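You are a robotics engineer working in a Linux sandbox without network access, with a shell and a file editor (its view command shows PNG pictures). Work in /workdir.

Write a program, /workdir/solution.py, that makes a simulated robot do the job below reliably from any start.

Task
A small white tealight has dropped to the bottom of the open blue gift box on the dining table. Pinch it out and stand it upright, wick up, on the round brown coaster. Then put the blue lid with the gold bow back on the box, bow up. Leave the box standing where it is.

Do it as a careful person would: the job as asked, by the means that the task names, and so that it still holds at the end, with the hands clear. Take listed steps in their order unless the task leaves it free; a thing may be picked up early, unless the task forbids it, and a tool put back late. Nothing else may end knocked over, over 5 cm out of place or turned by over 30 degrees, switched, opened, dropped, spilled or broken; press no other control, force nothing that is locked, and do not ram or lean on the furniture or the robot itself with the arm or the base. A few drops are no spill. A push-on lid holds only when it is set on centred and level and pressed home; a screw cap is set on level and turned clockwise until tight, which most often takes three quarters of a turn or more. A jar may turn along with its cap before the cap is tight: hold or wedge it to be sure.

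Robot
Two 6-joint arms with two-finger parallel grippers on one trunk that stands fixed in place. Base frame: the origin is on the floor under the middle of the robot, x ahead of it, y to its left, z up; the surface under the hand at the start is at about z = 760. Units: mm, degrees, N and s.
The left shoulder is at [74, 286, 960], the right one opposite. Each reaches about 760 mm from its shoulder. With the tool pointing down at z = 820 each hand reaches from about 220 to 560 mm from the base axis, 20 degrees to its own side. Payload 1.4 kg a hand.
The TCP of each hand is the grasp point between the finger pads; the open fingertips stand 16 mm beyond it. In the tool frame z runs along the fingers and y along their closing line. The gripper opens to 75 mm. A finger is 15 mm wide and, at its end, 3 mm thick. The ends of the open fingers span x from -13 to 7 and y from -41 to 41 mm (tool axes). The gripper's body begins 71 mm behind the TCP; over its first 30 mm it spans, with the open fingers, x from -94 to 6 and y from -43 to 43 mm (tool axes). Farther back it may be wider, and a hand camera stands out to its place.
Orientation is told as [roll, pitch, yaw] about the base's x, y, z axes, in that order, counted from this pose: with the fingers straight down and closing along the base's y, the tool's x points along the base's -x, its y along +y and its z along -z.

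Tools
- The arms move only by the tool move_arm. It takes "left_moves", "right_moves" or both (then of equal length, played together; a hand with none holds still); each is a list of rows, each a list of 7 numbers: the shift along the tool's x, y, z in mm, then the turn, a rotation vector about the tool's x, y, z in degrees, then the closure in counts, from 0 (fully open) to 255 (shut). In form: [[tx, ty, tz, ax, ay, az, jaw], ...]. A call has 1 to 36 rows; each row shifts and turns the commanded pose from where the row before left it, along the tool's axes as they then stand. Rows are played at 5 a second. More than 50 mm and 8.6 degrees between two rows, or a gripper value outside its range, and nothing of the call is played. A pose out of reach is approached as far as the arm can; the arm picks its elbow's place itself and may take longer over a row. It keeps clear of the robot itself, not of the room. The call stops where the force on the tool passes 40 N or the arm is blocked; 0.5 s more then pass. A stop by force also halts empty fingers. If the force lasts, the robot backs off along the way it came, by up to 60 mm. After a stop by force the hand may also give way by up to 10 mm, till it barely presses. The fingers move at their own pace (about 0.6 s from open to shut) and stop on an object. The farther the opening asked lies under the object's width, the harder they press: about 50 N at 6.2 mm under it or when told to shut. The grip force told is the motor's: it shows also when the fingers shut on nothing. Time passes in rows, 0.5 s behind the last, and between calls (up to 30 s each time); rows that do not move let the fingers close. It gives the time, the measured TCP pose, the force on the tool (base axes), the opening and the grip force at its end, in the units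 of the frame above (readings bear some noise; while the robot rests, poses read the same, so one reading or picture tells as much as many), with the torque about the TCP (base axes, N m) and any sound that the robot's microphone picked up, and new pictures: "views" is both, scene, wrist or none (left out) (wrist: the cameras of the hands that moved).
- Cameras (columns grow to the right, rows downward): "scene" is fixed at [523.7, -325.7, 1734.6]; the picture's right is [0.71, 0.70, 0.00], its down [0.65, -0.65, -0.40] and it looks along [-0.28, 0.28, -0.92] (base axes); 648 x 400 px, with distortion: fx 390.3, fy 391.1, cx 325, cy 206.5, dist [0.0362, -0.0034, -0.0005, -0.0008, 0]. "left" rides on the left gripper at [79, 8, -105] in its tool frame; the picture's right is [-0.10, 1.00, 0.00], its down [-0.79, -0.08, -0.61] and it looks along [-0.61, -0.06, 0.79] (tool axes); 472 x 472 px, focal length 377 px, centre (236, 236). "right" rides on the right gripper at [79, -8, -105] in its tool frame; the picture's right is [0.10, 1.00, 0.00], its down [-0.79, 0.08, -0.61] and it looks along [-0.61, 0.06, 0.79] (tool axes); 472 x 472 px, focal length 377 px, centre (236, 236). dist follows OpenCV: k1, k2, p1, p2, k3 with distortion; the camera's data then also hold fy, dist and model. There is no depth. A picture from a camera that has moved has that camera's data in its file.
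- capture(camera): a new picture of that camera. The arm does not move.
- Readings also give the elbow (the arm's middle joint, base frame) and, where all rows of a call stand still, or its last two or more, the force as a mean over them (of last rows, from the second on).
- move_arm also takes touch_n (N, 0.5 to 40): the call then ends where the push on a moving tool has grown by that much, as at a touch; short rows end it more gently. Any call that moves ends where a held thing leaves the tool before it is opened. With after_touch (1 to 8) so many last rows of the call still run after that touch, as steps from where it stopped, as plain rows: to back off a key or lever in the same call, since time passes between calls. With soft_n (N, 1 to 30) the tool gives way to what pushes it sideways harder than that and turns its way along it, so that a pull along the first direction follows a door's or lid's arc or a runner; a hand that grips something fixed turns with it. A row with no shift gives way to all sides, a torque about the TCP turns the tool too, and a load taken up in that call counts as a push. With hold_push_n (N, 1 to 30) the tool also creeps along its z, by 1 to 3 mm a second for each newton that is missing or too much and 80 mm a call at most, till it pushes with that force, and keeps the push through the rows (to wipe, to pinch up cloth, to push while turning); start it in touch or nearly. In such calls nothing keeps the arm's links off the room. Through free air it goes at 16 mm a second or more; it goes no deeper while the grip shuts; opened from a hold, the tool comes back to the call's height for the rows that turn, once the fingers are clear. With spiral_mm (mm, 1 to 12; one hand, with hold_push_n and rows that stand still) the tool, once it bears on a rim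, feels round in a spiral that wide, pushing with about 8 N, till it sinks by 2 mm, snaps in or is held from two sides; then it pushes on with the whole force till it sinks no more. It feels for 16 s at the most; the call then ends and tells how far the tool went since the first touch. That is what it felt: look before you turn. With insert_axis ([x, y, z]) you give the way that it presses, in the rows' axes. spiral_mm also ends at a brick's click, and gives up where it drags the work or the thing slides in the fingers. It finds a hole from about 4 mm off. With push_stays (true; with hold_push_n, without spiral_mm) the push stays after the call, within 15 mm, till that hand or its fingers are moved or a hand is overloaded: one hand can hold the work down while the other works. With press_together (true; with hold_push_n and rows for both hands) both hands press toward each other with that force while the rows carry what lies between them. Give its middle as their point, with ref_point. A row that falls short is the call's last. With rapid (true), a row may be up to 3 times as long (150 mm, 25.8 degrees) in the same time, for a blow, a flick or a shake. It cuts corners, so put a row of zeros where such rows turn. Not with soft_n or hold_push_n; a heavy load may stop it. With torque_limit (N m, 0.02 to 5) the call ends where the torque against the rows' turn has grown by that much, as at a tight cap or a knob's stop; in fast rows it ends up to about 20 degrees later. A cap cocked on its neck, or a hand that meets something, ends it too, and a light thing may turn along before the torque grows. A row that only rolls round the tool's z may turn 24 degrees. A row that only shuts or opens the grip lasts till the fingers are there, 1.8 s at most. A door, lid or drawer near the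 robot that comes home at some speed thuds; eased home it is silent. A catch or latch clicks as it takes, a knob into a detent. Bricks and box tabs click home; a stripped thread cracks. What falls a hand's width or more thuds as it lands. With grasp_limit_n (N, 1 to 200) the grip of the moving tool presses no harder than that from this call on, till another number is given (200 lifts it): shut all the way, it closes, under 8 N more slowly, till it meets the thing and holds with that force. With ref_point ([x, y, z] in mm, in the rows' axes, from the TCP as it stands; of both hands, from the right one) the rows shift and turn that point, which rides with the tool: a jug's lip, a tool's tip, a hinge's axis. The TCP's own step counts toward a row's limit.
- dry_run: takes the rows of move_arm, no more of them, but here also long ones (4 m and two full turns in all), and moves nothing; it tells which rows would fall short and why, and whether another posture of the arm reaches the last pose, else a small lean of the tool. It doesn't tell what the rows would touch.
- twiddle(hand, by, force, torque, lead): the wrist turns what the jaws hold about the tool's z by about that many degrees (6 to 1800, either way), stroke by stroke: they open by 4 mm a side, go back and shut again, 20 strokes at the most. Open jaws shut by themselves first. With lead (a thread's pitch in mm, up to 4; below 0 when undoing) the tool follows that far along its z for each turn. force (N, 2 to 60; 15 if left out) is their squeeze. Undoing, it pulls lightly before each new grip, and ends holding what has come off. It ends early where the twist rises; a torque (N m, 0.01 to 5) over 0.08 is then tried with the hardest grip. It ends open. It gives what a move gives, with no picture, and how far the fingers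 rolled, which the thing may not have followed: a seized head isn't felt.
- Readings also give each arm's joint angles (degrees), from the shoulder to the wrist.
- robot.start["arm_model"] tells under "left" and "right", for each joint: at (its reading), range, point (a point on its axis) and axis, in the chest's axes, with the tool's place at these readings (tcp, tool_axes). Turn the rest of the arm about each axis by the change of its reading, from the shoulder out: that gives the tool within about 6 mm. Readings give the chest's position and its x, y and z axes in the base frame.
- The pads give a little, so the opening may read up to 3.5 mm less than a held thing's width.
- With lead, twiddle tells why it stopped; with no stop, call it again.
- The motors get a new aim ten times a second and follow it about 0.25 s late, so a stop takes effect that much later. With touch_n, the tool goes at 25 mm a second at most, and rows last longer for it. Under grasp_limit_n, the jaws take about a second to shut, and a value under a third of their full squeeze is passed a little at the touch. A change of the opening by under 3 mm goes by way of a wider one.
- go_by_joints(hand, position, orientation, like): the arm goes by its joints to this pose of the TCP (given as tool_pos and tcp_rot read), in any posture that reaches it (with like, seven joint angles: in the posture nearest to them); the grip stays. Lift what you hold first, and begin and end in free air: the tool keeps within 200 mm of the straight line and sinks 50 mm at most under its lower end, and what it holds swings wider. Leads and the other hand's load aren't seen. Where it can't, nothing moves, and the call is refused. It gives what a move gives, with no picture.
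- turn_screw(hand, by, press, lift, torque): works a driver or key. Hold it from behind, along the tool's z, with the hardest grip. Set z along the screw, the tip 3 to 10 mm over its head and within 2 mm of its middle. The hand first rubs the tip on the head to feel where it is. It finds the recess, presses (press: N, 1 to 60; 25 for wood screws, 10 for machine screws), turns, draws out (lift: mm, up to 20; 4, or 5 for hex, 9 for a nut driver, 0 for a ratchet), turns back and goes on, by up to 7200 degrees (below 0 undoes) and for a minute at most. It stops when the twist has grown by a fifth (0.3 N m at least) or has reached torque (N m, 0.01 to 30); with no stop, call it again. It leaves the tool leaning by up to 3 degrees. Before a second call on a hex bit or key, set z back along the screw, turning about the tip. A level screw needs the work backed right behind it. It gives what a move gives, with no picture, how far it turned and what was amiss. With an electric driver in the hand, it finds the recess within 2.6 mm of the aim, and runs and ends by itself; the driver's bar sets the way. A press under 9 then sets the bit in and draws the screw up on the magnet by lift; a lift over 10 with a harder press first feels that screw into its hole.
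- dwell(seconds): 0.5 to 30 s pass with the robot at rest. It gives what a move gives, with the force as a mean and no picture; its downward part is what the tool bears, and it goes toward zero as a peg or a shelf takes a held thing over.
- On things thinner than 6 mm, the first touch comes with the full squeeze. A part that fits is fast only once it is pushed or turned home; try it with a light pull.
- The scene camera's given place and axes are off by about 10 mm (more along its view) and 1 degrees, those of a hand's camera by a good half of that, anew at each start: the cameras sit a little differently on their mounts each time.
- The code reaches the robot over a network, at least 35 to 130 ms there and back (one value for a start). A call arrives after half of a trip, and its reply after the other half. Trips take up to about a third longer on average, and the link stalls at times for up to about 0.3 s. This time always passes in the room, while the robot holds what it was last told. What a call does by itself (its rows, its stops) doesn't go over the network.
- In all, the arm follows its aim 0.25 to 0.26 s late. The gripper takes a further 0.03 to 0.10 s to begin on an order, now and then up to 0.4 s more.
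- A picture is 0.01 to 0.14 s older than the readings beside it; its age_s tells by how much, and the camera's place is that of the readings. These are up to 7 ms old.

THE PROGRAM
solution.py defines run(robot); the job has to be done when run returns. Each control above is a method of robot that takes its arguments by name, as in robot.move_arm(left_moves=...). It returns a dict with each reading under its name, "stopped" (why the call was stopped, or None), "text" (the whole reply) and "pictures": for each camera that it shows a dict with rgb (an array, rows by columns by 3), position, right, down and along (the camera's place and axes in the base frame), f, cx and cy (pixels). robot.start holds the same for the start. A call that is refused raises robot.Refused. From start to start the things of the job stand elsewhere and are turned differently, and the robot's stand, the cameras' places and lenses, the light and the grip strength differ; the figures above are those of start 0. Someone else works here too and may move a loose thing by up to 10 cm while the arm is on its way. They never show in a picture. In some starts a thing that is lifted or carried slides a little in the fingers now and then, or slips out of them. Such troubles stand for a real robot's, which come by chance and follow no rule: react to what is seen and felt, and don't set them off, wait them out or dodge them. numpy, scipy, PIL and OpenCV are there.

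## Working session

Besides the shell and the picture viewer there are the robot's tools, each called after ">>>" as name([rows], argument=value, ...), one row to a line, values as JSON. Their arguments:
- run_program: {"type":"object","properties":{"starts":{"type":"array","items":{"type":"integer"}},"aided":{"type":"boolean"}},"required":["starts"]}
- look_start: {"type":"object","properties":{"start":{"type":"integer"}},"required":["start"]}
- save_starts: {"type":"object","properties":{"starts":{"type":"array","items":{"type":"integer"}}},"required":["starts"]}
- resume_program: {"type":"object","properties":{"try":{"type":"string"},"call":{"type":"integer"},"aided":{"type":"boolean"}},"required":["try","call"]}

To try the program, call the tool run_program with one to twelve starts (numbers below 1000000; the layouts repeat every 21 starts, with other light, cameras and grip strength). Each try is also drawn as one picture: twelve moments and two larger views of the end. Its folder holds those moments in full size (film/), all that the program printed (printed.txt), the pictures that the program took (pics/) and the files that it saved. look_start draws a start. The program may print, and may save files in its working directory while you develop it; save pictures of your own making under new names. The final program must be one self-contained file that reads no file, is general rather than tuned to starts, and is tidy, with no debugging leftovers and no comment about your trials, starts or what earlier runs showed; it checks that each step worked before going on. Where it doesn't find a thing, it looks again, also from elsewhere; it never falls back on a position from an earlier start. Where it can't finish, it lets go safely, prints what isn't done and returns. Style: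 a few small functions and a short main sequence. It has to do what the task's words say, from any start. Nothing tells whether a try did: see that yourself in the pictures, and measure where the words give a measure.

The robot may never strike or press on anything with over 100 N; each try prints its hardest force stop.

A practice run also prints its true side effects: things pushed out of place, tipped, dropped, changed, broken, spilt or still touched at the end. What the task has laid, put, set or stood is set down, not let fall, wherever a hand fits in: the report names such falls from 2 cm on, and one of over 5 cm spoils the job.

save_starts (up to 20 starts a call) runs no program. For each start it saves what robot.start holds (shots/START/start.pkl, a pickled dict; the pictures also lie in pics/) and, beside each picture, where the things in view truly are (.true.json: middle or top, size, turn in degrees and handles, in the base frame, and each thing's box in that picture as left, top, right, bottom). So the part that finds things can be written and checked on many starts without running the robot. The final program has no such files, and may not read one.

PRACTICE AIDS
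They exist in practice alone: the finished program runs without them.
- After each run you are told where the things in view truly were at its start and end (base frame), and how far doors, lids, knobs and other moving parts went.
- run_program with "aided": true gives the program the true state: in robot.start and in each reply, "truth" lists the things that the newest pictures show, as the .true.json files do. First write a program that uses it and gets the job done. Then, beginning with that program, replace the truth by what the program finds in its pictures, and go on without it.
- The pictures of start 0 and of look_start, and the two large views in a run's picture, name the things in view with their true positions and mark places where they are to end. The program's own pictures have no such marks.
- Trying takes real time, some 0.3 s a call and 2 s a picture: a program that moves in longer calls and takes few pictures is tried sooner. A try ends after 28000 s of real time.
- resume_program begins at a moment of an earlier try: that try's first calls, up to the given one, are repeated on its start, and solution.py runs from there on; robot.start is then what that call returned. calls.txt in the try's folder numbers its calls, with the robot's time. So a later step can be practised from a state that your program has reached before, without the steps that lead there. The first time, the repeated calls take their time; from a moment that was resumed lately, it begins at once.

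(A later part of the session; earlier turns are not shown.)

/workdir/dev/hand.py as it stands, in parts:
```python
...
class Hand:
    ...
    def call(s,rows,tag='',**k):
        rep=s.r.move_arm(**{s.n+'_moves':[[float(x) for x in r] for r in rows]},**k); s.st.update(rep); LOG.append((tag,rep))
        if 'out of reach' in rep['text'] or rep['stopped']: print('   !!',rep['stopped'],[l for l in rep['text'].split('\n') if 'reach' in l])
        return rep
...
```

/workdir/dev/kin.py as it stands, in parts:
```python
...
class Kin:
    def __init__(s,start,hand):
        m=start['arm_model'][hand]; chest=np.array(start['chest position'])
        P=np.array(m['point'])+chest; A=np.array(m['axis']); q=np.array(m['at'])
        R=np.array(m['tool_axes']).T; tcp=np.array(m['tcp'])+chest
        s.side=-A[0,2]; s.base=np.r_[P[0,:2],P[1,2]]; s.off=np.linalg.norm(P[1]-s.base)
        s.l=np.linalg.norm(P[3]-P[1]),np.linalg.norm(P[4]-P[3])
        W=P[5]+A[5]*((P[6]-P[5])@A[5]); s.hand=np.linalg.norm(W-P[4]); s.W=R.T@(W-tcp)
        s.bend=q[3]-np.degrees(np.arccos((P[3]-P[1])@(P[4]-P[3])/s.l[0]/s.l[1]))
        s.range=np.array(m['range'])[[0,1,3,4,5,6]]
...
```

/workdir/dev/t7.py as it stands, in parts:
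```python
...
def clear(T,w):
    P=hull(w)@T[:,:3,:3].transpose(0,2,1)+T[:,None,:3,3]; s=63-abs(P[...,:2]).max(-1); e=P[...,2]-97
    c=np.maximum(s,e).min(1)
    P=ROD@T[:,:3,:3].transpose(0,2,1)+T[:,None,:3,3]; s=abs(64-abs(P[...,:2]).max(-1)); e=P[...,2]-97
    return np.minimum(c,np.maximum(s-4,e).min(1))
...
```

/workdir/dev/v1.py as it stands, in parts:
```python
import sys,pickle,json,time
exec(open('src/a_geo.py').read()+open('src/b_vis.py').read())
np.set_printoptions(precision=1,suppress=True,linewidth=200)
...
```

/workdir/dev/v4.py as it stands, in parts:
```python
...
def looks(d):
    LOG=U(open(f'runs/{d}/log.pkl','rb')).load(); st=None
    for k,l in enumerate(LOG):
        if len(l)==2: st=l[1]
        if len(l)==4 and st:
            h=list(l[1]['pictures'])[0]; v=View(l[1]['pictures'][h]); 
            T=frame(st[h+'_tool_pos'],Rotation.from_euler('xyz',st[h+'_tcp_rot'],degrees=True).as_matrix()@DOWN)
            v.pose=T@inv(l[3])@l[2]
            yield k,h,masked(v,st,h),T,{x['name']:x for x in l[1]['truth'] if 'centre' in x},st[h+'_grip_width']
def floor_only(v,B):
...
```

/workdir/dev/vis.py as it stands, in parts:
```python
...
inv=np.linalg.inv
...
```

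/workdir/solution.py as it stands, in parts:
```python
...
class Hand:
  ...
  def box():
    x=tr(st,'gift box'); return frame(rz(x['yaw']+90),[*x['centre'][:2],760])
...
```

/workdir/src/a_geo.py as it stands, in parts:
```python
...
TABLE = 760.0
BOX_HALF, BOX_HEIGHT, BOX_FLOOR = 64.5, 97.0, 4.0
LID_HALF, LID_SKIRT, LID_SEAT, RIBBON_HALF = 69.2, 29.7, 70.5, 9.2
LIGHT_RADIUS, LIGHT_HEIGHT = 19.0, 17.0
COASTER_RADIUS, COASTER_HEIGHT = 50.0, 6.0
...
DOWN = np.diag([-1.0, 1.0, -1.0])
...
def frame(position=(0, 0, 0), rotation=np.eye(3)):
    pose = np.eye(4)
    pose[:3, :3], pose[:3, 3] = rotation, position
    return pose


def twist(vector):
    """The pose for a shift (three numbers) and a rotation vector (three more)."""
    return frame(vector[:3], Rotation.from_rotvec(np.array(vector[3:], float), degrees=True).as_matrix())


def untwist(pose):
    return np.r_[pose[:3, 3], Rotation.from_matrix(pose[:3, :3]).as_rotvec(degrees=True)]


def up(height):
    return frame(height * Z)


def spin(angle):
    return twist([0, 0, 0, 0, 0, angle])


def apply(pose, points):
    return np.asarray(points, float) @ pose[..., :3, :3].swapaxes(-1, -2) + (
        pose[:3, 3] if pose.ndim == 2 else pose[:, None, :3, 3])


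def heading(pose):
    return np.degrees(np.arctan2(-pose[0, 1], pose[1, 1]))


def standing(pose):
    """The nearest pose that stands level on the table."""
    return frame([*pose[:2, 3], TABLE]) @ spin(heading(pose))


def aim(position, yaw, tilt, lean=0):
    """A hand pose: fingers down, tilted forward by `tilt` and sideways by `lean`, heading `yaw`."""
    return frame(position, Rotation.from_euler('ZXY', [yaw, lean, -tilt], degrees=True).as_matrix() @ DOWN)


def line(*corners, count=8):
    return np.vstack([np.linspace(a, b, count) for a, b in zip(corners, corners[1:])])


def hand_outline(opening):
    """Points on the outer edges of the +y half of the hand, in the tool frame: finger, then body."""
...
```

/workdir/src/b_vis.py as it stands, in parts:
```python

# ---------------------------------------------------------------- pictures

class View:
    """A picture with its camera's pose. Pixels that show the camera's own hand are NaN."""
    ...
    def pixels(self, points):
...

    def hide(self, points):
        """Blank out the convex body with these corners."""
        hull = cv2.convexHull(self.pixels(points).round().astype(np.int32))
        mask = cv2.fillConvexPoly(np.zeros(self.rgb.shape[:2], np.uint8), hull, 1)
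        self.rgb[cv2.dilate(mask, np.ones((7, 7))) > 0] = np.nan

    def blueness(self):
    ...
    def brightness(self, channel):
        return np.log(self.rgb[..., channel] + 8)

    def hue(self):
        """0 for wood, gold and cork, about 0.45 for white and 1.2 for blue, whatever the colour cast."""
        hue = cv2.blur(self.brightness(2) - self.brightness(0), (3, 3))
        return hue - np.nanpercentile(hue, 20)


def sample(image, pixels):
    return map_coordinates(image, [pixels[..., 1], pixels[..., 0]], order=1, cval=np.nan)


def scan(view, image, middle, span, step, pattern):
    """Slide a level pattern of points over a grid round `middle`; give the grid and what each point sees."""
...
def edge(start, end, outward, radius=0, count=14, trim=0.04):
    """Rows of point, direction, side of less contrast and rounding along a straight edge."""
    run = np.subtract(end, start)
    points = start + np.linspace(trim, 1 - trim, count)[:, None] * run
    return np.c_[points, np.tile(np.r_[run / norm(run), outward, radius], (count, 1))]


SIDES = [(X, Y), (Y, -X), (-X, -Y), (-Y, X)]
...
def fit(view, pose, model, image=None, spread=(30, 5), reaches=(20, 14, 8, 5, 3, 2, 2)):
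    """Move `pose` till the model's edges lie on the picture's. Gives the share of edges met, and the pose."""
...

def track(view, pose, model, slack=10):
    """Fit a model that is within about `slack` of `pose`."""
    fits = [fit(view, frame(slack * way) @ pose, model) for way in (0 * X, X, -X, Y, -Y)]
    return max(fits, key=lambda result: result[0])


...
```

```bash
cd /workdir; python - <<'EOF'
import re
s=open('src/b_vis.py').read()
s=s.replace('''    def hide(self, points):
        """Blank out the convex body with these corners."""
        hull = cv2.convexHull(self.pixels(points).round().astype(np.int32))
        mask = cv2.fillConvexPoly(np.zeros(self.rgb.shape[:2], np.uint8), hull, 1)
        self.rgb[cv2.dilate(mask, np.ones((7, 7))) > 0] = np.nan
''','''    def covered(self, points, border=0):
        """The pixels covered by the convex body with these corners."""
        hull = cv2.convexHull(self.pixels(points).round().astype(np.int32))
        mask = cv2.fillConvexPoly(np.zeros(self.rgb.shape[:2], np.uint8), hull, 1)
        return cv2.dilate(mask, np.ones((2 * border + 1,) * 2)) > 0
''')
a=s.index('def track('); 
s=s[:a]+'''def track(view, guesses, model, slack=10):
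    """The pose of a model that is within about `slack` of one of the guesses, or None."""
    share, pose = max((fit(view, frame(slack * way) @ guess, model)
                       for guess in guesses for way in (0 * X, X, -X, Y, -Y)), key=lambda result: result[0])
    return pose if share > 0.5 else None


def find_square(view, colour, middle, span, half, height):
    """The pose of the foot of a thing whose top shows as a square of `colour`, or None."""
    inside = np.array([[x, y, 0] for x, y in product([-0.82, -0.55, -0.3, 0.3, 0.55, 0.82], repeat=2)])
    outside = np.array([1.18 * out + t * along for out, along in SIDES for t in np.linspace(-1, 1, 9)])
    peaks = []
    for yaw in range(-45, 45, 9):
        spots, seen = scan(view, colour, middle + height * Z, span, 5, apply(spin(yaw), [inside, outside]) * half)
        scores = np.subtract(*np.nan_to_num(seen, nan=0.3).mean(1))
        peaks.append((scores.max(), yaw, *spots[scores.argmax()]))
    score, yaw, *top = max(peaks)
    return frame(top - height * Z) @ spin(yaw) if score > 0.4 else None


def find_box(view, middle, span):
    pale = np.clip(2 - abs(view.hue() - 0.52) / 0.17, 0, 1)
    guess = find_square(view, pale, middle, span, BOX_HALF, BOX_HEIGHT)
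    return None if guess is None else track(view, [guess], box_edges, 7)


def find_lid(view, middle, span):
    blue = np.clip((view.hue() - 0.7) / 0.25, 0, 1)
    guess = find_square(view, blue, middle, span, LID_HALF, LID_SKIRT)
    return None if guess is None else track(view, [guess, guess @ spin(90)], lid_edges, 7)

'''
open('src/b_vis.py','w').write(s)
EOF
cat > src/c_disc.py <<'EOF'

# ---------------------------------------------------------------- coaster and tealight

def circle(radius, count=32):
    angles = np.linspace(0, 2 * np.pi, count, endpoint=False)
    return radius * np.c_[np.cos(angles), np.sin(angles), 0 * angles]


def find_disc(view, image, middle, span, height, radii, contrast):
    """The pose of the foot of a thing whose top is evenly bright at two radii and darker at the third, or None."""
    step = 1 if np.max(span) < 70 else 2.5
    pattern = np.array([circle(radius) for radius in radii])
    spots, (core, rim, beyond) = scan(view, image, middle + height * Z, span, step, pattern)
    falls = np.clip((rim - beyond - abs(core - rim)) / contrast, -1, 1)
    scores = np.nansum(falls, 0) / np.maximum(np.isfinite(falls).sum(0), 0.7 * len(falls))
    peak = (scores >= scores.max() - 0.05) & (norm(spots - spots[scores.argmax()], axis=1) < 4 * step)
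    return frame(spots[peak].mean(0) - height * Z) if scores.max() > 0.67 else None


def find_coaster(view, middle, span):
    grain = 2 * view.focal[0] / norm(view.pose[:3, 3] - middle)
    cork = cv2.GaussianBlur(view.brightness(0) + view.brightness(1), (0, 0), grain)
    cork[view.hue() > 0.3] = np.nan
    return find_disc(view, cork, middle, span, COASTER_HEIGHT, (36, 44, 56), 0.2)


def find_light(view, middle, span):
    wax = cv2.GaussianBlur(view.brightness(2), (0, 0), 0.7)
    return find_disc(view, wax, middle, span, WAX_HEIGHT, (9, 15, 20.5), 0.12)


def find_light_in(view, box):
    rim = [(BOX_HALF - 2) * (out + along) + BOX_HEIGHT * Z for out, along in SIDES]
    view.rgb[~view.covered(apply(box, rim))] = np.nan
    return find_light(view, apply(box, BOX_FLOOR * Z), 60)


def shows_wick(view, light):
    wax = [sample(view.brightness(1), view.pixels(apply(light, circle(radius) + WAX_HEIGHT * Z)))
           for radius in (1, 2, 3, 4, 5, 6, 13)]
    return np.min(wax[:-1]) < np.median(wax[-1]) - 0.35

EOF
sed -i 's/^LIGHT_RADIUS, LIGHT_HEIGHT = 19.0, 17.0/LIGHT_RADIUS, LIGHT_HEIGHT, WAX_HEIGHT = 19.0, 17.0, 14.5/' src/a_geo.py
cat > src/d_arm.py <<'EOF'

# ---------------------------------------------------------------- arms

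class Setback(Exception):
    """A step did not work out."""


def need(value, trouble):
    if value is None or np.ndim(value) == 0 and not value:
        raise Setback(trouble)
    return value


class Linkage:
    """One arm's kinematics: a turning base, three pitch joints, a wrist yaw and a roll."""

    def __init__(self, start, name):
        model, chest = start['arm_model'][name], np.array(start['chest position'])
        points, axes = np.array(model['point']) + chest, np.array(model['axis'])
        wrist = points[5] + axes[5] * ((points[6] - points[5]) @ axes[5])
        self.side, self.base = -axes[0, 2], np.r_[points[0, :2], points[1, 2]]
        links = np.diff([self.base, points[1], points[3], points[4], wrist], axis=0)
        self.lengths = norm(links, axis=1)
        self.wrist = np.array(model['tool_axes']) @ (wrist - model['tcp'] - chest)
        self.bend = model['at'][3] - np.degrees(np.arccos(links[1] @ links[2] / self.lengths[1:3].prod()))
        self.limits = np.delete(model['range'], 2, 0)

    def solve(self, poses):
        """Joint angles for the poses, and roughly how many mm they are from being out of reach."""
        offset, upper, fore, hand = self.lengths
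        x, y, z = np.moveaxis(poses[..., :3, 3] + poses[..., :3, :3] @ self.wrist - self.base, -1, 0)
        swing = np.arctan2(y, x)
        cos, sin = np.cos(swing)[..., None], np.sin(swing)[..., None]
        ahead = cos * poses[..., 0, :] + sin * poses[..., 1, :]
        across = cos * poses[..., 1, :] - sin * poses[..., 0, :]
        pitch = np.arctan2(ahead[..., 2], poses[..., 2, 2]) % (2 * np.pi)
        r, z = np.hypot(x, y) - offset - hand * np.sin(pitch), z - hand * np.cos(pitch)
        elbow = np.arccos(np.clip((r * r + z * z - upper ** 2 - fore ** 2) / (2 * upper * fore), -1, 1))
        shoulder = np.arctan2(r, z) - np.arctan2(fore * np.sin(elbow), upper + fore * np.cos(elbow))
        angles = np.degrees(np.stack([
            -self.side * swing, shoulder, elbow, pitch - shoulder - elbow, self.side * np.arcsin(across[..., 2]),
            -self.side * np.arctan2(across[..., 0], across[..., 1])], -1)) + [0, 0, self.bend, -self.bend, 90, 0]
        room = np.minimum(angles - self.limits[:, 0], self.limits[:, 1] - angles).min(-1)
        return angles, np.minimum(upper + fore - np.hypot(r, z), 2 * room)

    def forward(self, angles):
        swing, shoulder, elbow, pitch, yaw, roll = angles
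        slopes = np.radians([90, shoulder, shoulder + elbow - self.bend, shoulder + elbow + pitch])
        wrist = self.lengths @ np.c_[np.sin(slopes), 0 * slopes, np.cos(slopes)]
        hand = Rotation.from_euler('YXZ', [shoulder + elbow + pitch, self.side * (90 - yaw), -self.side * roll], True)
        return frame(self.base) @ spin(-self.side * swing) @ frame(wrist, hand.as_matrix()) @ frame(-self.wrist)


FINGER_EDGES = np.vstack([
    edge(np.multiply(a, [1, side, 1]), np.multiply(b, [1, side, 1]), side * outward * Y, count=count, trim=0.15)
    for side in (1, -1) for a, b, outward, count in [
        ((5, 37.5, 16), (-6.2, 37.5, 16), -1, 4), ((-6.2, 37.5, 16), (-25.8, 37.95, -5.2), -1, 10),
        ((5, 40.4, 16.5), (4.9, 45.3, -10.35), 1, 10), ((4.9, 45.3, -10.35), (5, 51.7, -26), 1, 8)]])
CAMERA_ROD = np.vstack([line((-10, y, -121), (80, y, -121), (80, y, -104), count=16) for y in (-12, 12)])
JOINT_PLAY = np.array([0.2, 0.48, 0.4, 0.32, 0.28, 0.22])
JOINT_SAG = np.array([0, -0.05, 0.25, -0.1, 0, 0])
OPEN, SAFE_HEIGHT = 75, TABLE + 150


def clearance(poses, opening, box):
    """How far the hand keeps from the box's walls in each pose, be it inside the box or beside it."""
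    local, half = inv(box) @ poses, np.vstack(hand_outline(opening))
    hand, rod = apply(local, np.vstack([half, half * [1, -1, 1]])), apply(local, CAMERA_ROD)
    inside = np.sign(BOX_HALF - abs(local[:, :2, 3]).max(1, keepdims=True))
    hand_gap = np.maximum(inside * (BOX_HALF - abs(hand[..., :2]).max(2)) - 1.5, hand[..., 2] - BOX_HEIGHT)
    rod_gap = np.maximum(abs(BOX_HALF - abs(rod[..., :2]).max(2)) - 4, rod[..., 2] - BOX_HEIGHT)
    return np.minimum(hand_gap.min(1), rod_gap.min(1))


class Arm:
    """An arm whose readings are corrected by what its camera sees."""

    def __init__(self, robot, name):
        self.robot, self.name, self.reply = robot, name, robot.start
        self.linkage = Linkage(robot.start, name)
        self.turn_error, self.shift_error = np.eye(3), np.zeros(3)
        self.command, self.opening = self.reading(), OPEN
        view = View(robot.start['pictures'][name])
        self.mount = self.given_mount = inv(self.reading()) @ view.pose
        self.mount_share = 0
        self.calibrate(view)

    def reading(self):
        turn = Rotation.from_euler('xyz', self.reply[self.name + '_tcp_rot'], degrees=True)
        return frame(self.reply[self.name + '_tool_pos'], turn.as_matrix() @ DOWN)

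    def width(self):
        return self.reply[self.name + '_grip_width']

    def corrected(self, poses, sign=1):
        """True poses for poses as read, or with sign -1 the other way round. The error pivots on the wrist."""
        result = np.array(poses)
        result[..., :3, :3] = (self.turn_error if sign > 0 else self.turn_error.T) @ poses[..., :3, :3]
        result[..., :3, 3] += sign * self.shift_error + (poses - result)[..., :3, :3] @ self.linkage.wrist
        return result

    def pose(self):
        return self.corrected(self.reading())

    def margin(self, poses):
        return self.linkage.solve(self.corrected(poses, -1))[1]

    def correct(self, seen, true):
        """Correct the readings, given that a thing seen or held at `seen` really is at `true`."""
        real, read = true @ inv(seen) @ self.pose(), self.reading()
        self.turn_error = real[:3, :3] @ read[:3, :3].T
        self.shift_error = apply(real, self.linkage.wrist) - apply(read, self.linkage.wrist)
        return true

    def calibrate(self, view):
        """Find how the camera sits on the hand from the outline of the open fingers."""
        dark = view.rgb.min(2) - 2 * view.rgb.max(2)
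        lens = self.given_mount[:3, 3]
        edges, view.pose = FINGER_EDGES - np.r_[lens, np.zeros(7)], self.given_mount
        for shift in (0 * Z, 7 * Z, -7 * Z, 14 * Z, -14 * Z, 5 * Y, -5 * Y, 5 * X, -5 * X):
            if self.mount_share < 0.95:
                share, pose = fit(view, frame(lens + shift), lambda eye: edges, dark, (8, 0.6))
                if share > self.mount_share:
                    self.mount_share, self.mount = share, frame(lens) @ inv(pose) @ self.given_mount

    def look(self):
        view = View(self.robot.capture(camera=self.name)['pictures'][self.name])
        hand = self.corrected(view.pose @ inv(self.given_mount))
        if self.opening == OPEN:
            self.calibrate(view)
        view.pose = hand @ self.mount
        finger = hand_outline(self.width())[0]
        finger = np.vstack([finger, finger * [1, 0, 1] + self.width() / 2 * Y])
        for side in (1, -1):
            view.rgb[view.covered(apply(hand, finger * [1, side, 1]), 3)] = np.nan
        return view

    def play(self, steps):
        jaw = round(255 * (1 - self.opening / OPEN))
        self.reply = self.robot.move_arm(**{self.name + '_moves': [[*map(float, step), jaw] for step in steps]})
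        if self.reply['stopped'] or 'out of reach' in self.reply['text']:
            self.command = self.reading()
        need(not self.reply['stopped'], f"the {self.name} arm stopped: {self.reply['stopped']}")

    def grip(self, opening):
        self.opening = opening
        self.play([np.zeros(6)])

    def send(self, command, pace):
        """Command a straight move in rows of at most `pace` mm."""
        shift, turn = np.split(untwist(inv(self.command) @ command), 2)
        count = int(np.clip(np.ceil(max(norm(shift) / pace, norm(turn) / min(8, pace / 3))), 1, 36))
        self.command = command
        self.play([np.r_[Rotation.from_rotvec(-turn * row / count, degrees=True).apply(shift), turn] / count
                   for row in range(count)])

    def move(self, target, pace=35, settle=0):
        """Go straight to `target`, leading each joint by its friction. Gives how far off the hand ended."""
        goal, now = self.corrected(target, -1), self.reading()
        back = untwist(inv(goal) @ now)
        back *= 25 / max(25, norm(back[:3]), 3 * norm(back[3:]))
        (wanted, before, present, aimed), margins = self.linkage.solve(
            np.array([goal, goal @ twist(back), now, self.command]))
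        need(margins[0] > -3, f'the {self.name} arm does not reach')
        lead, last = aimed - present, wanted - before
        lead += (np.sign(last) * JOINT_PLAY - JOINT_SAG - lead) * np.minimum(1, abs(last) / 0.4)
        self.send(self.linkage.forward(wanted + lead) if margins[0] > 5 else goal, pace)
        for _ in range(settle):
            miss = self.reading()[:3, 3] - goal[:3, 3]
            if 1.5 < norm(miss) < 8:
                self.send(frame(-miss) @ self.command, pace)
        return self.reading()[:3, 3] - goal[:3, 3]

    def rise(self, height=SAFE_HEIGHT, pace=25):
        pose = self.pose()
        if pose[2, 3] < height - 10:
            self.send(up(height - pose[2, 3]) @ self.command, pace)

    def park(self):
        rest = aim([300, 330 * self.linkage.side, TABLE + 200], 0, 15)
        if norm(self.pose()[:3, 3] - rest[:3, 3]) > 20:
            self.rise()
            self.opening = OPEN
            self.move(rest)

    def bearing(self, point):
        x, y = point[:2] - self.linkage.base[:2]
        return np.degrees(np.arctan2(y, x))

    def watch(self, point, yaw=None, tilt=12, distance=290):
        """Take a picture of `point` from as near that yaw and tilt as the arm reaches."""
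        straight, off_axis = self.bearing(point), np.radians(20)
        yaw = straight if yaw is None else straight + (yaw - straight + 180) % 360 - 180
        sight = self.given_mount[:3, 3] * [1, 0, 1] + distance * (np.cos(off_axis) * Z - np.sin(off_axis) * X)
        for share, more in product((1, 0.7, 0.4, 0), range(0, 50 - int(tilt), 5)):
            pose = aim(point, straight + share * (yaw - straight), tilt + more) @ frame(-sight)
            pose[2, 3] = max(pose[2, 3], SAFE_HEIGHT - 10)
            if self.margin(pose) > 8:
                break
        self.rise()
        self.move(pose)
        return self.look()

EOF
cat > dev/k1.py <<'EOF'
import sys,pickle,json
exec(''.join(open('src/'+f).read() for f in ('a_geo.py','b_vis.py','c_disc.py','d_arm.py')))
np.set_printoptions(precision=2,suppress=True,linewidth=200)
class R: pass
def load(s):
    r=R(); r.start=pickle.load(open(f'shots/{s}/start.pkl','rb')); return r
def truth(s): return {x['name']:x for x in json.load(open(f'shots/{s%21}/pics/000_scene.true.json'))['things'] if 'centre' in x}
if __name__=='__main__':
  for s in range(0,40):
    r=load(s)
    for h in ('left','right'):
        a=Arm(r,h); q,m=a.linkage.solve(a.reading())
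        print(s,h,'%.2f'%a.mount_share,untwist(inv(a.given_mount)@a.mount),abs(q-np.delete(r.start[h+'_joint angles'],2)).max().round(1),abs(a.linkage.forward(q)-a.reading()).max().round(4),m.round(),abs(np.array(r.start['chest axes'])-np.eye(3)).max())
EOF
python dev/k1.py | awk 'NR<=12 || $3<0.95'
```

```text
0 left 0.98 [ 4.79 -0.52 17.05 -0.08  0.4  -0.21] 0.1 0.0 5.0 0.0002
0 right 1.00 [-3.71 -1.9   8.13  0.    0.04 -0.21] 0.1 0.0 8.0 0.0002
1 left 0.94 [ 7.5   2.72 -5.32  0.5   0.23 -0.32] 0.1 0.0 5.0 0.0002
1 right 1.00 [ 0.55  2.95 -6.08  0.05 -0.25  0.38] 0.1 0.0 10.0 0.0002
2 left 1.00 [ 5.4  -0.58 -2.72 -0.12  0.18 -0.59] 0.1 0.0 11.0 0.0002
2 right 0.98 [-1.02 -3.28 -0.86  0.7  -0.05 -0.12] 0.1 0.0 1.0 0.0002
3 left 0.98 [-5.14 -0.82  7.51 -0.12 -0.46  0.24] 0.2 0.0 7.0 0.0002
3 right 0.98 [-1.19  0.25  0.09 -0.08 -0.24 -0.28] 0.0 0.0 10.0 0.0002
4 left 1.00 [ 2.52 -1.72 -5.39 -0.14  0.13 -0.73] 0.1 0.0 10.0 0.0
4 right 0.98 [ 7.05 -2.96 -3.06 -0.17 -0.08 -0.34] 0.1 0.0 11.0 0.0
5 left 0.94 [ 0.51  1.72 -5.81 -0.18  0.69  0.28] 0.1 0.0 10.0 0.0002
5 right 1.00 [-6.08 -5.36  7.11  0.37 -0.16 -0.09] 0.0 0.0 9.0 0.0002
9 left 0.91 [-3.72 -5.06  3.43  0.32  0.03 -0.3 ] 0.1 0.0 6.0 0.0002
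14 right 0.88 [ 3.28 -4.45  6.02 -0.42 -0.21  0.29] 0.1 0.0 8.0 0.0002
17 left 0.94 [ 2.27  3.02  3.01  0.09 -0.11 -0.25] 0.0 0.0 10.0 0.0002
18 left 0.89 [ 1.58  3.25 -4.39 -0.08  0.    0.39] 0.1 0.0 8.0 0.0002
21 left 0.92 [-1.81  1.57 -7.11 -0.22  0.06  0.29] 0.1 0.0 2.0 0.0002
26 left 0.89 [ 1.21  0.23  5.25 -0.44  0.23 -0.02] 0.1 0.0 10.0 0.0
39 left 0.83 [ -0.49   1.15 -13.66  -0.29  -0.51  -0.21] 0.1 0.0 7.0 0.0002
```

```bash
cd /workdir; ls -la src; wc -l src/*; python - <<'EOF'
import pickle
st=pickle.load(open('shots/0/start.pkl','rb')); print(st['left_joint angles'], st['right_joint angles'])
EOF
```

```text
total 40
drwxr-xr-x 2 agent agent  4096 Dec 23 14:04 .
drwxr-xr-x 8 agent agent  4096 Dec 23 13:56 ..
-rw-r--r-- 1 agent agent  2698 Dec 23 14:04 a_geo.py
-rw-r--r-- 1 agent agent  9284 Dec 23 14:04 b_vis.py
-rw-r--r-- 1 agent agent  1931 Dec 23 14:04 c_disc.py
-rw-r--r-- 1 agent agent 10484 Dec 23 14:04 d_arm.py
   80 src/a_geo.py
  181 src/b_vis.py
   42 src/c_disc.py
  203 src/d_arm.py
  506 total
[44.2, 17.7, 0.0, 76.3, 85.6, 90.3, 43.9] [13.5, 10.0, 0.0, 86.2, 83.9, 89.6, 13.4]
```

```bash
cd /workdir; python - <<'EOF'
s=open('src/d_arm.py').read()
a=s.index('    def rise(self')
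s=s[:a]+'''    def rise(self, height=SAFE_HEIGHT):
        lack = height - self.pose()[2, 3]
        if lack > 15:
            self.send(up(lack) @ self.command, 25)

    def travel(self, target):
        """Go to a pose low over the table by way of a safe height."""
        self.rise()
        self.move(up(max(SAFE_HEIGHT - target[2, 3], 0)) @ target)
        if target[2, 3] < SAFE_HEIGHT:
            self.move(target, 25)

    def take(self, narrowest, widest):
        self.source = self.pose(), self.opening
        self.grip(0)
        need(narrowest < self.width() < widest, 'the fingers missed')

    def holds(self):
        return self.opening == 0 and self.width() > 5

    def release(self):
        self.grip(self.source[1])

    def retreat(self):
        """Put back whatever the hand holds, and get clear."""
        if self.holds():
            if norm(self.pose()[:2, 3] - self.source[0][:2, 3]) > 10:
                self.travel(up(60) @ self.source[0])
            self.move(self.source[0], 12)
            self.release()
        self.park()

    def park(self):
        rest = aim([300, 330 * self.linkage.side, TABLE + 200], 0, 15)
        if norm(self.reading()[:3, 3] - rest[:3, 3]) > 20:
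            self.rise(SAFE_HEIGHT + 20)
            self.opening = OPEN
            self.move(self.corrected(rest))

    def bearing(self, point):
        x, y = point[:2] - self.linkage.base[:2]
        return np.degrees(np.arctan2(y, x))

    def watch(self, point, yaw=None, tilt=12, distance=290):
        """Take a picture of `point` from as near that yaw and tilt as the arm reaches."""
        yaw, off_axis = self.bearing(point) if yaw is None else yaw, np.radians(20)
        sight = self.given_mount[:3, 3] * [1, 0, 1] + distance * (np.cos(off_axis) * Z - np.sin(off_axis) * X)
        changes = np.array(list(product(range(-90, 91, 15), range(-20, 36, 4), range(-20, 21, 5))))
        poses = aim(point, *(changes + [yaw, tilt, 0]).T) @ frame(-sight)
        poses[:, 2, 3] = np.maximum(poses[:, 2, 3], SAFE_HEIGHT - 10)
        costs = norm(changes * [0.5, 1, 1], axis=1) + 1000 * (self.margin(poses) < 10)
        self.rise()
        self.move(poses[costs.argmin()])
        return self.look()

    def choose(self, poses, costs, box, opening, room, shifts=()):
        """The best score and pose of those that are in reach and `room` clear of the box, also when shifted."""
        path = [frame(shift) @ poses for shift in (0 * Z, 110 * Z, *shifts)]
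        gaps = np.min([clearance(each, opening, box) for each in path], 0)
        margins = np.min([self.margin(each) for each in path], 0)
        scores = np.minimum(gaps, room + 4) + np.minimum(margins, 40) / 8 - costs
        scores[(gaps < room) | (margins < 6)] = -np.inf
        return scores.max(), poses[scores.argmax()] if np.isfinite(scores.max()) else None

'''
s=s.replace("self.command, self.opening = self.reading(), OPEN","self.command, self.opening, self.source = self.reading(), OPEN, None")
open('src/d_arm.py','w').write(s)
s=open('src/a_geo.py').read()
s=s.replace('''    pose = np.eye(4)
    pose[:3, :3], pose[:3, 3] = rotation, position
    return pose''','''    pose = np.tile(np.eye(4), (*rotation.shape[:-2], 1, 1))
    pose[..., :3, :3], pose[..., :3, 3] = rotation, position
    return pose''')
s=s.replace('''    """A hand pose: fingers down, tilted forward by `tilt` and sideways by `lean`, heading `yaw`."""
    return frame(position, Rotation.from_euler('ZXY', [yaw, lean, -tilt], degrees=True).as_matrix() @ DOWN)
''','''    """Hand poses: fingers down, tilted forward by `tilt` and sideways by `lean`, heading `yaw`."""
    angles = np.stack(np.broadcast_arrays(yaw, lean, -tilt), -1)
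    return frame(position, Rotation.from_euler('ZXY', angles, degrees=True).as_matrix() @ DOWN)


def tilt_of(hand):
    return np.degrees(np.arctan2(-hand[2, 0], -hand[2, 2]))


def slope_of(thing):
    return np.degrees(np.arccos(min(thing[2, 2], 1)))
''')
open('src/a_geo.py','w').write(s)
EOF
cat > src/e_job.py <<'EOF'

# ---------------------------------------------------------------- the table

class Table:
    """What is known of the table, in a frame that both arms share by looking at the box."""

    def __init__(self, robot):
        self.robot, self.arms = robot, (Arm(robot, 'left'), Arm(robot, 'right'))
        self.box, self.scene_error = None, np.eye(4)

    def other(self, arm):
        return self.arms[arm is self.arms[0]]

    def overview(self):
        for arm in self.arms:
            arm.park()
        view = View(self.robot.capture(camera='scene')['pictures']['scene'])
        view.pose = self.scene_error @ view.pose
        return view

    def search(self, finder, name):
        """Find a thing anywhere on the table: from above, else with each hand's camera."""
        found = finder(self.overview(), np.array([480, 0, TABLE]), (260, 600))
        for across, arm in product((250, 50, 450), self.arms):
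            if found is None:
                spot = np.array([470, across * arm.linkage.side, TABLE])
                found = finder(arm.watch(spot, tilt=20, distance=380), spot, 220)
                arm.park()
        return need(found, f'the {name} is not in sight')

    def survey(self):
        """Find the box, and set both arms' readings and the scene camera right by it."""
        rough = standing(self.search(find_box, 'box'))
        self.box, middle = None, rough[:3, 3]
        for arm in sorted(self.arms, key=lambda arm: norm(arm.linkage.base - middle)):
            seen = need(find_box(arm.watch(middle + 50 * Z), middle, 150), 'the box is not where it was')
            if self.box is None:
                self.box, middle = standing(seen), standing(seen)[:3, 3]
            arm.correct(seen @ spin(90 * round((heading(self.box) - heading(seen)) / 90)), self.box)
            arm.park()
        self.scene_error = frame(middle - rough[:3, 3]) @ self.scene_error

    def look_into_box(self, arm, yaw):
        """Renew the box's pose; give the tealight's pose in the box's frame, or None."""
        view = arm.watch(apply(self.box, 50 * Z), yaw, 10, 230)
        seen = need(track(view, [self.box], box_edges), 'the box is not where it was')
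        self.box = arm.correct(seen, standing(seen))
        view.pose = inv(seen) @ view.pose
        return find_light_in(view, np.eye(4))


# ---------------------------------------------------------------- the tealight

PINCH_OPENING, DRAG_OPENING = 48, 8


def pinches(light, yaws, tilts, leans=(0,)):
    """Hand poses with the fingers on either side of the tealight, and their tilts and leans."""
    yaw, tilt, lean = np.array(list(product(yaws, tilts, leans))).T
    return aim(apply(light, 10 * Z), yaw, tilt, lean) @ frame((2, 0, -12)), tilt, lean


def plan_placing(arm, coaster, box, held_tilt):
    poses, tilt, _ = pinches(coaster @ up(COASTER_HEIGHT - 2), range(-120, 121, 10), held_tilt + np.arange(0, 13, 3))
    return arm.choose(poses, tilt - held_tilt, box, PINCH_OPENING + 6, 12)


def plan_pinch(arm, light, coaster, box, yaws):
    tilts = [tilt for tilt in range(-5, 46, 5) if plan_placing(arm, coaster, box, tilt)[0] > 10] or [45]
    poses, tilt, lean = pinches(light, yaws, tilts, (-8, 0, 8))
    return arm.choose(poses, abs(tilt - 25) / 10 + abs(lean) / 4, box, PINCH_OPENING, 6.5)


def plan_drag(arm, light, box, yaws):
    """A pose with the fingertips on the tealight's top, and the shift that draws it to the box's middle."""
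    pull = (box - light)[:3, 3] * [0.85, 0.85, 0]
    yaw, tilt, lean = np.array(list(product(yaws, range(-10, 46, 5), range(-20, 21, 5)))).T
    top = apply(light, LIGHT_HEIGHT * Z) + 4 * pull / norm(pull)
    poses = aim(top, yaw, tilt, lean) @ frame((-3, 0, -16))
    return arm.choose(poses, (abs(tilt - 15) + abs(lean)) / 10, box, DRAG_OPENING, 4, [0.7 * pull])[1], pull


def locate_light(table, arm):
    """The tealight's pose: in the box, seen from several sides if need be, or else on the table."""
    for yaw in (0, 55, -55):
        light = table.look_into_box(arm, heading(table.box) + yaw)
        if light is not None:
            return table.box @ light
    view = table.overview()
    seen = track(view, [table.box], box_edges)
    light = None if seen is None else find_light_in(view, seen)
    return table.search(find_light, 'tealight') if light is None else table.box @ inv(seen) @ light


def drag_light(arm, pose, pull):
    """Draw the tealight out of a corner with the fingertips on its top."""
    arm.opening = DRAG_OPENING
    arm.travel(up(25) @ pose)
    arm.move(up(4) @ pose, 8)
    arm.send(frame(4 * pull / norm(pull) - 10 * Z) @ arm.command, 5)
    arm.send(frame(pull) @ arm.command, 5)
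    arm.rise()


def pinch_light(arm, pose):
    """Whether the tealight was where it had been seen and is now lifted."""
    arm.opening = PINCH_OPENING
    arm.travel(up(95) @ pose)
    arm.move(up(22) @ pose, 20, settle=2)
    if arm.move(pose, 8)[2] < 8:
        arm.take(-1, OPEN)
    if arm.holds() and not 33 < arm.width() < 41:
        arm.release()
    arm.rise()
    return arm.holds()


def fetch_light(table, arm, coaster):
    for _ in range(6):
        arm.opening = OPEN
        light, yaws = locate_light(table, arm), heading(table.box) + np.arange(-135, 136, 15)
        pose = plan_pinch(arm, light, coaster, table.box, yaws)[1]
        pose = plan_drag(arm, light, table.box, yaws)[0] if pose is None else pose
        yaws, light = [heading(need(pose, 'the tealight is out of reach'))], inv(table.box) @ light
        closer = table.look_into_box(arm, yaws[0])
        light = table.box @ (light if closer is None else closer)
        pose = plan_pinch(arm, light, coaster, table.box, yaws)[1]
        if pose is None:
            pose, pull = plan_drag(arm, light, table.box, yaws)
            if pose is not None:
                drag_light(arm, pose, pull)
        elif pinch_light(arm, pose):
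            return
    raise Setback('the tealight was not caught')


def place_light(arm, coaster, box):
    tilt = tilt_of(arm.source[0])

    def plan():
        return need(plan_placing(arm, coaster, box, tilt)[1], 'the coaster is out of reach')

    view = arm.watch(coaster[:3, 3], heading(plan()), tilt)
    coaster = need(find_coaster(view, coaster[:3, 3], 150), 'the coaster is not where it was')
    for _ in range(3):
        arm.travel(up(50) @ plan())
        before, coaster = coaster, need(find_coaster(arm.look(), coaster[:3, 3], 130), 'the coaster has gone')
        if norm(coaster - before) < 25:
            break
    pose = plan()
    arm.move(up(15) @ pose, 15, settle=1)
    need(arm.holds(), 'the tealight slipped out')
    arm.move(pose, 6)
    arm.grip(PINCH_OPENING + 6)
    arm.rise()
    return coaster


def light_stands(arm, coaster):
    arm.opening = OPEN
    view = arm.watch(coaster[:3, 3], distance=230)
    coaster = find_coaster(view, coaster[:3, 3], 65)
    light = None if coaster is None else find_light(view, apply(coaster, COASTER_HEIGHT * Z), 30)
    return light is not None and norm((light - coaster)[:2, 3]) < 22 and shows_wick(view, light)


def stand_light(table):
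    coaster, middle = table.search(find_coaster, 'coaster'), table.box @ up(BOX_FLOOR)
    arm = max(table.arms, key=lambda arm: plan_pinch(arm, middle, coaster, table.box, range(-90, 91, 15))[0]
              + plan_placing(arm, coaster, table.box, 30)[0])
    fetch_light(table, arm, coaster)
    coaster = place_light(arm, coaster, table.box)
    need(light_stands(arm, coaster), 'the tealight does not stand on the coaster')


# ---------------------------------------------------------------- the lid

KNOT_OPENING, LID_CORNER = 45, 66
KNOT_TILTS = np.tile(np.arange(20, 46, 5), 2)
KNOT_GRIPS = aim((LID_SKIRT + 12) * Z, np.repeat([0, 180], 6), KNOT_TILTS) @ frame((3, 0, -9))


def grip_margins(arm, lid, box, lift):
    """For each grip on the bow's knot, how well the arm reaches the lid there and `lift` above."""
    poses = lid @ KNOT_GRIPS
    margins = np.minimum(arm.margin(poses), arm.margin(up(lift) @ poses))
    return np.where(clearance(poses, KNOT_OPENING, box) > 10, np.minimum(margins, 40), -100)


def plan_seating(table, lid):
    """The best (margin, arm, grip, lid's goal) for taking the lid straight onto the box."""
    plans = []
    for arm, quarter in product(table.arms, (0, 90, 180, 270)):
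        goal = table.box @ up(LID_SEAT) @ spin(quarter)
        margins = np.minimum(grip_margins(arm, lid, table.box, 130), grip_margins(arm, goal, table.box, 60))
        plans += [(margin - abs(tilt - 25) / 4, arm, grip, goal)
                  for margin, tilt, grip in zip(margins, KNOT_TILTS, KNOT_GRIPS)
                  if heading(goal @ grip) * arm.linkage.side < 25]
    return max(plans, key=lambda plan: plan[0])


def plan_lid(table, lid):
    """Straight onto the box if an arm can do that, or else first turned on the table so that one can."""
    plans = [plan_seating(table, lid)]
    if plans[0][0] < 5:
        away = (lid - table.box)[:3, 3] * [1, 1, 0]
        place = table.box[:3, 3] + away * max(1, 200 / norm(away))
        for arm, yaw in product(table.arms, range(0, 360, 15)):
            goal = frame(place) @ spin(yaw)
            margins = np.minimum(grip_margins(arm, lid, table.box, 130), grip_margins(arm, goal, table.box, 130))
            margins = margins - abs(KNOT_TILTS - 25) / 4 - abs((yaw - heading(lid) + 180) % 360 - 180) / 30
            score = min(margins.max(), plan_seating(table, goal)[0]) - 5
            plans.append((score, arm, KNOT_GRIPS[margins.argmax()], goal))
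    return max(plans, key=lambda plan: plan[0])[1:]


def level_on_lid(arm, seen):
    """The lid's pose; where it lies flat on the table, the arm's readings are set right by it."""
    need(seen, 'the lid is not where it was')
    return arm.correct(seen, standing(seen)) if slope_of(seen) < 5 and seen[2, 3] < TABLE + 15 else seen


def lid_in_hand(arm, held):
    """The lid's pose in the tool frame, which is about `held` unless it has slid."""
    need(arm.holds(), 'the lid slipped out')
    guesses = [arm.pose() @ twist([0, 0, 0, 0, swing, 0]) @ held for swing in (0, -12, 12)]
    return inv(arm.pose()) @ need(track(arm.look(), guesses, lid_edges, 6), 'the lid hangs askew')


def take_lid(arm, lid, grip):
    view = arm.watch(apply(lid, LID_SKIRT * Z), heading(lid @ grip), 20, 240)
    lid = level_on_lid(arm, track(view, [lid], lid_edges))
    arm.travel(up(35) @ lid @ grip)
    lid = level_on_lid(arm, track(arm.look(), [lid], lid_edges))
    arm.opening = KNOT_OPENING
    arm.move(lid @ grip, 12, settle=2)
    lid = need(track(arm.look(), [lid], lid_edges), 'the lid is not where it was')
    if norm((lid @ grip - arm.pose())[:3, 3]) > 3:
        arm.move(lid @ grip, 6, settle=2)
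    arm.take(10, 21)
    arm.send(up(30) @ arm.command, 10)
    arm.rise(SAFE_HEIGHT + 30)
    return lid_in_hand(arm, inv(grip))


def lay_lid(arm, held, goal):
    arm.move(up(130) @ goal @ inv(held), 20)
    arm.move(up(20) @ goal @ inv(lid_in_hand(arm, held)), 20)
    arm.move(up(-2) @ goal @ inv(lid_in_hand(arm, held)), 8)
    arm.release()
    arm.rise()


def lid_on_box(observer, box, guesses):
    """The lid's pose in the box's frame, as the other hand's camera sees both."""
    view = observer.look()
    seen = need(track(view, [box], covered_box_edges), 'the box is not where it was')
    observer.correct(seen, box)
    view.pose = inv(seen) @ view.pose
    return need(track(view, guesses, lid_edges, least=0.35), 'the lid is not in sight')


def hook_lid(arm, observer, held, box, goal):
    """Hook one corner of the tilted lid over the box's corner, draw it tight and level it. Whether it went on."""
    corner = np.sign(apply(inv(box), arm.linkage.base)) * [1, 1, 0]
    quarter, drawn = spin(heading(inv(box) @ goal)), np.zeros(3)

    def hand(slope, outward, depth):
        hinge = corner * (LID_CORNER + outward) - drawn * corner + (BOX_HEIGHT - depth) * Z
        lid = twist(np.r_[hinge, slope * np.cross(Z, corner) / norm(corner)]) @ frame(-LID_CORNER * corner)
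        return box @ lid @ quarter @ inv(held)

    def measure():
        lid = lid_on_box(observer, box, [inv(box) @ arm.pose() @ held])
        arm.correct(arm.pose() @ held, box @ lid)
        hinge = apply(lid @ inv(quarter), LID_CORNER * corner)
        return (hinge * corner - LID_CORNER) * abs(corner), BOX_HEIGHT - hinge[2], BOX_HEIGHT - lid[2, 3]

    measure()
    arm.move(hand(9, 6, -12), 15)
    measure()
    arm.move(hand(9, 6, 9), 8, settle=1)
    if measure()[1] < 4:
        return False
    for _ in range(4):
        arm.move(hand(9, -3, 10), 5)
        gaps = measure()[0]
        if gaps.max() < 0.3:
            break
        drawn += np.where(gaps > 0.3, gaps + 1, 0)
    arm.move(hand(0, -4, 14), 5)
    return measure()[2] > 6


def seat_lid(arm, observer, held, box, goal):
    hover = up(60) @ goal
    arm.move(hover @ inv(held), 20)
    side = observer.linkage.side
    observer.watch(apply(box, 36 * Z), side * min(-55, side * heading(goal @ inv(held)) - 55), 43, 370)
    for _ in range(4):
        held = lid_in_hand(arm, held)
        if hook_lid(arm, observer, held, box, goal):
            break
        arm.move(hover @ inv(held), 10)
    else:
        raise Setback('the lid does not go on')
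    arm.move(up(-4) @ goal @ inv(held), 5, settle=1)
    arm.release()
    arm.rise(SAFE_HEIGHT + 50)
    lid = lid_on_box(observer, box, [inv(box) @ up(height) @ goal for height in (0, 13, 26)])
    need(lid[2, 3] < LID_SEAT + 4 and slope_of(lid) < 3, 'the lid sits askew')


def shut_box(table):
    for _ in range(3):
        lid = standing(table.search(find_lid, 'lid'))
        arm = plan_lid(table, lid)[0]
        lid = level_on_lid(arm, find_lid(arm.watch(apply(lid, LID_SKIRT * Z)), lid[:3, 3], 150))
        arm, grip, goal = plan_lid(table, lid)
        table.other(arm).park()
        held = take_lid(arm, lid, grip)
        if goal[2, 3] > TABLE + LID_SEAT / 2:
            return seat_lid(arm, table.other(arm), held, table.box, goal)
        lay_lid(arm, held, goal)
    raise Setback('the lid is out of reach')


# ---------------------------------------------------------------- the job

def attempt(table, step):
    """Try a step till it has worked; after each setback, put back what is held and look afresh."""
    for _ in range(6):
        try:
            for arm in table.arms:
                arm.retreat()
            table.survey()
            step(table)
            return True
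        except (Setback, table.robot.Refused) as trouble:
            print('Setback:', trouble)
    return False


def run(robot):
    table = Table(robot)
    if not attempt(table, stand_light):
        print('Not done: the tealight is not on the coaster, and the lid is not on the box.')
    elif not attempt(table, shut_box):
        print('Not done: the lid is not on the box.')
    for arm in table.arms:
        arm.retreat()
EOF
python - <<'EOF'
s=open('/workdir/src/b_vis.py').read()
s=s.replace("def track(view, guesses, model, slack=10):","def track(view, guesses, model, slack=10, least=0.5):").replace("return pose if share > 0.5 else None","return pose if share > least else None")
open('/workdir/src/b_vis.py','w').write(s)
EOF
cat > dev/debug.py <<'EOF'


# ================= development wrapper
import pickle, sys, time, traceback
np.set_printoptions(precision=1, suppress=True, linewidth=220)
LOG=[]; _T0=time.time()
def _who(n=2):
    f=sys._getframe(n); out=[]
    while f and len(out)<3:
        if f.f_code.co_name not in ('wrapped','<genexpr>','<lambda>'): out.append(f.f_code.co_name)
        f=f.f_back
    return '<'.join(out)
def _p(T): return None if T is None else '%s y%.1f s%.1f'%(T[:3,3],heading(T),slope_of(T))
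def _truth(rep,names=('tealight','box lid','gift box','coaster')):
    return ' | '.join('%s %s y%s t%s'%(x['name'][-5:],x['centre'],x['yaw'],x['tilt']) for x in rep.get('truth') or [] if x['name'] in names and 'centre' in x)
_move=Arm.move
def _m(self,target,*a,**k):
    who=_who()
    try: return _move(self,target,*a,**k)
    finally: print('  move',self.name[0],who,'t=%.0f'%self.reply['clock'],target[:3,3],'y%.0f t%.0f'%(heading(target),tilt_of(target)),'m%.0f'%self.margin(target),'miss',(self.pose()-target)[:3,3],'w',self.width())
Arm.move=_m
_play=Arm.play
def _pl(self,steps):
    try: _play(self,steps)
    finally:
        r=self.reply
        if r['stopped'] or 'out of reach' in r['text']: print('  !!',self.name,r['stopped'],[l for l in r['text'].split('\n') if 'reach' in l or 'clear' in l])
Arm.play=_pl
_grip=Arm.grip
def _g(self,o): _grip(self,o); print('  grip',self.name[0],o,'->',self.width())
Arm.grip=_g
_look=Arm.look
def _l(self):
    v=_look(self); v.n=len(LOG); LOG.append(dict(hand=self.name,who=_who(),pose=v.pose.copy(),rgb=np.nan_to_num(v.rgb).astype(np.uint8),mask=np.isnan(v.rgb[...,0]),focal=v.focal,centre=v.centre,tool=self.pose(),width=self.width()))
    print('  look',v.n,self.name[0],_who(),'mount %.2f'%self.mount_share,_truth(self.robot.last)); return v
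Arm.look=_l
_correct=Arm.correct
def _c(self,seen,true):
    r=_correct(self,seen,true); print('    correct',self.name[0],untwist(inv(true)@seen),'=>',self.shift_error,Rotation.from_matrix(self.turn_error).as_rotvec(degrees=True)); return r
Arm.correct=_c
_track=track
def track(view,guesses,model,slack=10,least=0.5):
    global fit
    f0=fit; sh=[]
    def f(*a,**k): r=f0(*a,**k); sh.append(r[0]); return r
    fit=f
    try: r=_track(view,guesses,model,slack,least)
    finally: fit=f0
    print('    track',model.__name__,'%.2f'%max(sh),_p(r)); return r
def _wrap(name,fmt):
    f=globals()[name]
    def wrapped(*a,**k):
        r=f(*a,**k); print('   ',name,fmt(r)); return r
    globals()[name]=wrapped
_wrap('find_coaster',_p); _wrap('find_light',_p); _wrap('shows_wick',str); _wrap('lid_in_hand',lambda r:(r[:3,3],Rotation.from_matrix(r[:3,:3]).as_euler('xyz',degrees=True))); _wrap('hook_lid',str); _wrap('pinch_light',str); _wrap('drag_light',str)
_wrap('plan_lid',lambda r:(r[0].name,round(tilt_of(r[1])),_p(r[2])))
class _Spy:
    def __init__(s,r): s.r=r; s.start=r.start; s.Refused=r.Refused; s.last={}
    def __getattr__(s,n):
        def f(**k): s.last=getattr(s.r,n)(**k); return s.last
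        return f
_run=run
def run(robot):
    try: _run(_Spy(robot))
    except Exception: traceback.print_exc(file=sys.stdout); raise
    finally: pickle.dump(LOG,open('log.pkl','wb')); print('real time %.0f'%(time.time()-_T0))
EOF
cat > build.sh <<'EOF'
#!/bin/sh
cd /workdir
if [ "$1" = final ]; then cat src/*.py > solution.py; else cat src/*.py dev/debug.py > solution.py; fi
python -c "import solution" && wc -l solution.py
EOF
chmod +x build.sh; ./build.sh
cat > dev/k2.py <<'EOF'
import sys,time,glob; sys.path.insert(0,'dev')
from k1 import load,truth
exec(''.join(open(f).read() for f in sorted(glob.glob('src/*.py'))))
np.set_printoptions(precision=0,suppress=True,linewidth=200)
tb=Table(load(0))
for s in range(21):
    T=truth(s); P=lambda n:frame([*T[n]['centre'][:2],760]); tb.box=P('gift box'); co=P('coaster'); lid=P('box lid')@spin(T['box lid']['yaw']); t=time.time()
    out=[]
    for arm in tb.arms:
        sc,p=plan_pinch(arm,tb.box@up(4),co,tb.box,range(-90,91,15)); s2,p2=plan_placing(arm,co,tb.box,30)
        out.append('%s %5.1f %s place %5.1f'%(arm.name[0],sc,'y%4.0f t%3.0f'%(heading(p),tilt_of(p)) if p is not None else ' '*10,s2))
    m=plan_seating(tb,lid); a,g,goal=plan_lid(tb,lid)
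    print(s,out,'direct %.0f'%m[0],a.name,'t%.0f'%tilt_of(g),'yaw %.0f->%.0f'%(heading(lid@g),heading(goal@g)),goal[:3,3],'then %.0f'%plan_seating(tb,goal)[0] if goal[2,3]<800 else '','%.1f'%(time.time()-t))
EOF
python dev/k2.py
```

```text
966 solution.py
0 ['l  -inf            place  -inf', 'r  15.5 y  -0 t 25 place  21.0'] direct 28 right t45 yaw 117->-0 [ 470. -127.  830.]  0.1
1 ['l  -inf            place  -inf', 'r  15.5 y  -0 t 25 place  21.0'] direct 35 right t45 yaw 38->-0 [ 520. -162.  830.]  0.1
2 ['l  15.5 y  -0 t 25 place  21.0', 'r  -inf            place  21.0'] direct 40 left t25 yaw 2->-0 [520. 162. 830.]  0.1
3 ['l  -inf            place  -inf', 'r  15.5 y  -0 t 25 place  21.0'] direct -11 left t25 yaw -23->30 [454. 143. 760.] then 35 0.6
4 ['l  -inf            place  -inf', 'r  15.5 y  -0 t 25 place  21.0'] direct 40 right t25 yaw 89->-0 [ 520. -247.  830.]  0.1
5 ['l  12.1 y -90 t 30 place  14.8', 'r  15.5 y  -0 t 25 place  21.0'] direct 40 left t25 yaw 64->-90 [417.   0. 830.]  0.2
6 ['l  -inf            place  -inf', 'r  15.5 y  -0 t 25 place  21.0'] direct 38 right t35 yaw 60->-0 [ 520. -143.  830.]  0.1
7 ['l  15.5 y -90 t 25 place  21.0', 'r  -inf            place  21.0'] direct 40 left t25 yaw 39->-0 [470. 151. 830.]  0.2
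8 ['l  -inf            place  -inf', 'r  15.5 y  -0 t 25 place  21.0'] direct 4 left t25 yaw -11->30 [407. 178. 760.] then 35 0.6
9 ['l  -inf            place  -inf', 'r  15.5 y  -0 t 25 place  21.0'] direct 34 left t40 yaw -13->-0 [470. -57. 830.]  0.2
10 ['l  15.5 y  -0 t 25 place  21.0', 'r  -inf            place  21.0'] direct 40 left t25 yaw -33->-0 [520. 170. 830.]  0.1
11 ['l  -inf            place  -inf', 'r  15.5 y  -0 t 25 place  21.0'] direct 39 right t30 yaw 39->-0 [ 520. -196.  830.]  0.1
12 ['l  -inf            place  -inf', 'r   9.6 y  -0 t 30 place  20.0'] direct 36 left t40 yaw 74->-0 [536.   0. 830.]  0.1
13 ['l  15.5 y -90 t 25 place  21.0', 'r  -inf            place  21.0'] direct 21 left t25 yaw -62->-90 [470. 145. 830.]  0.2
14 ['l  -inf            place  -inf', 'r  14.5 y  -0 t 25 place  21.0'] direct 35 left t45 yaw -20->-0 [520. -34. 830.]  0.1
15 ['l  15.5 y  -0 t 25 place  18.9', 'r  -inf            place  21.0'] direct 40 left t25 yaw -38->-0 [520. 192. 830.]  0.1
16 ['l  -inf            place  -inf', 'r  15.5 y  -0 t 25 place  21.0'] direct 30 left t45 yaw -90->-0 [520. -52. 830.]  0.1
17 ['l  -inf            place  -inf', 'r  15.5 y  -0 t 25 place  21.0'] direct 40 right t25 yaw 37->-0 [ 520. -148.  830.]  0.1
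18 ['l  -inf            place  -inf', 'r  14.7 y  -0 t 25 place  21.0'] direct 35 left t45 yaw 49->-0 [520. -37. 830.]  0.1
19 ['l  -inf            place  -inf', 'r  15.5 y  -0 t 25 place  18.7'] direct 36 right t40 yaw 68->-0 [ 520. -183.  830.]  0.1
20 ['l  15.5 y  -0 t 25 place  21.0', 'r  -inf            place  20.7'] direct 39 left t30 yaw 23->-0 [570. 237. 830.]  0.1
```

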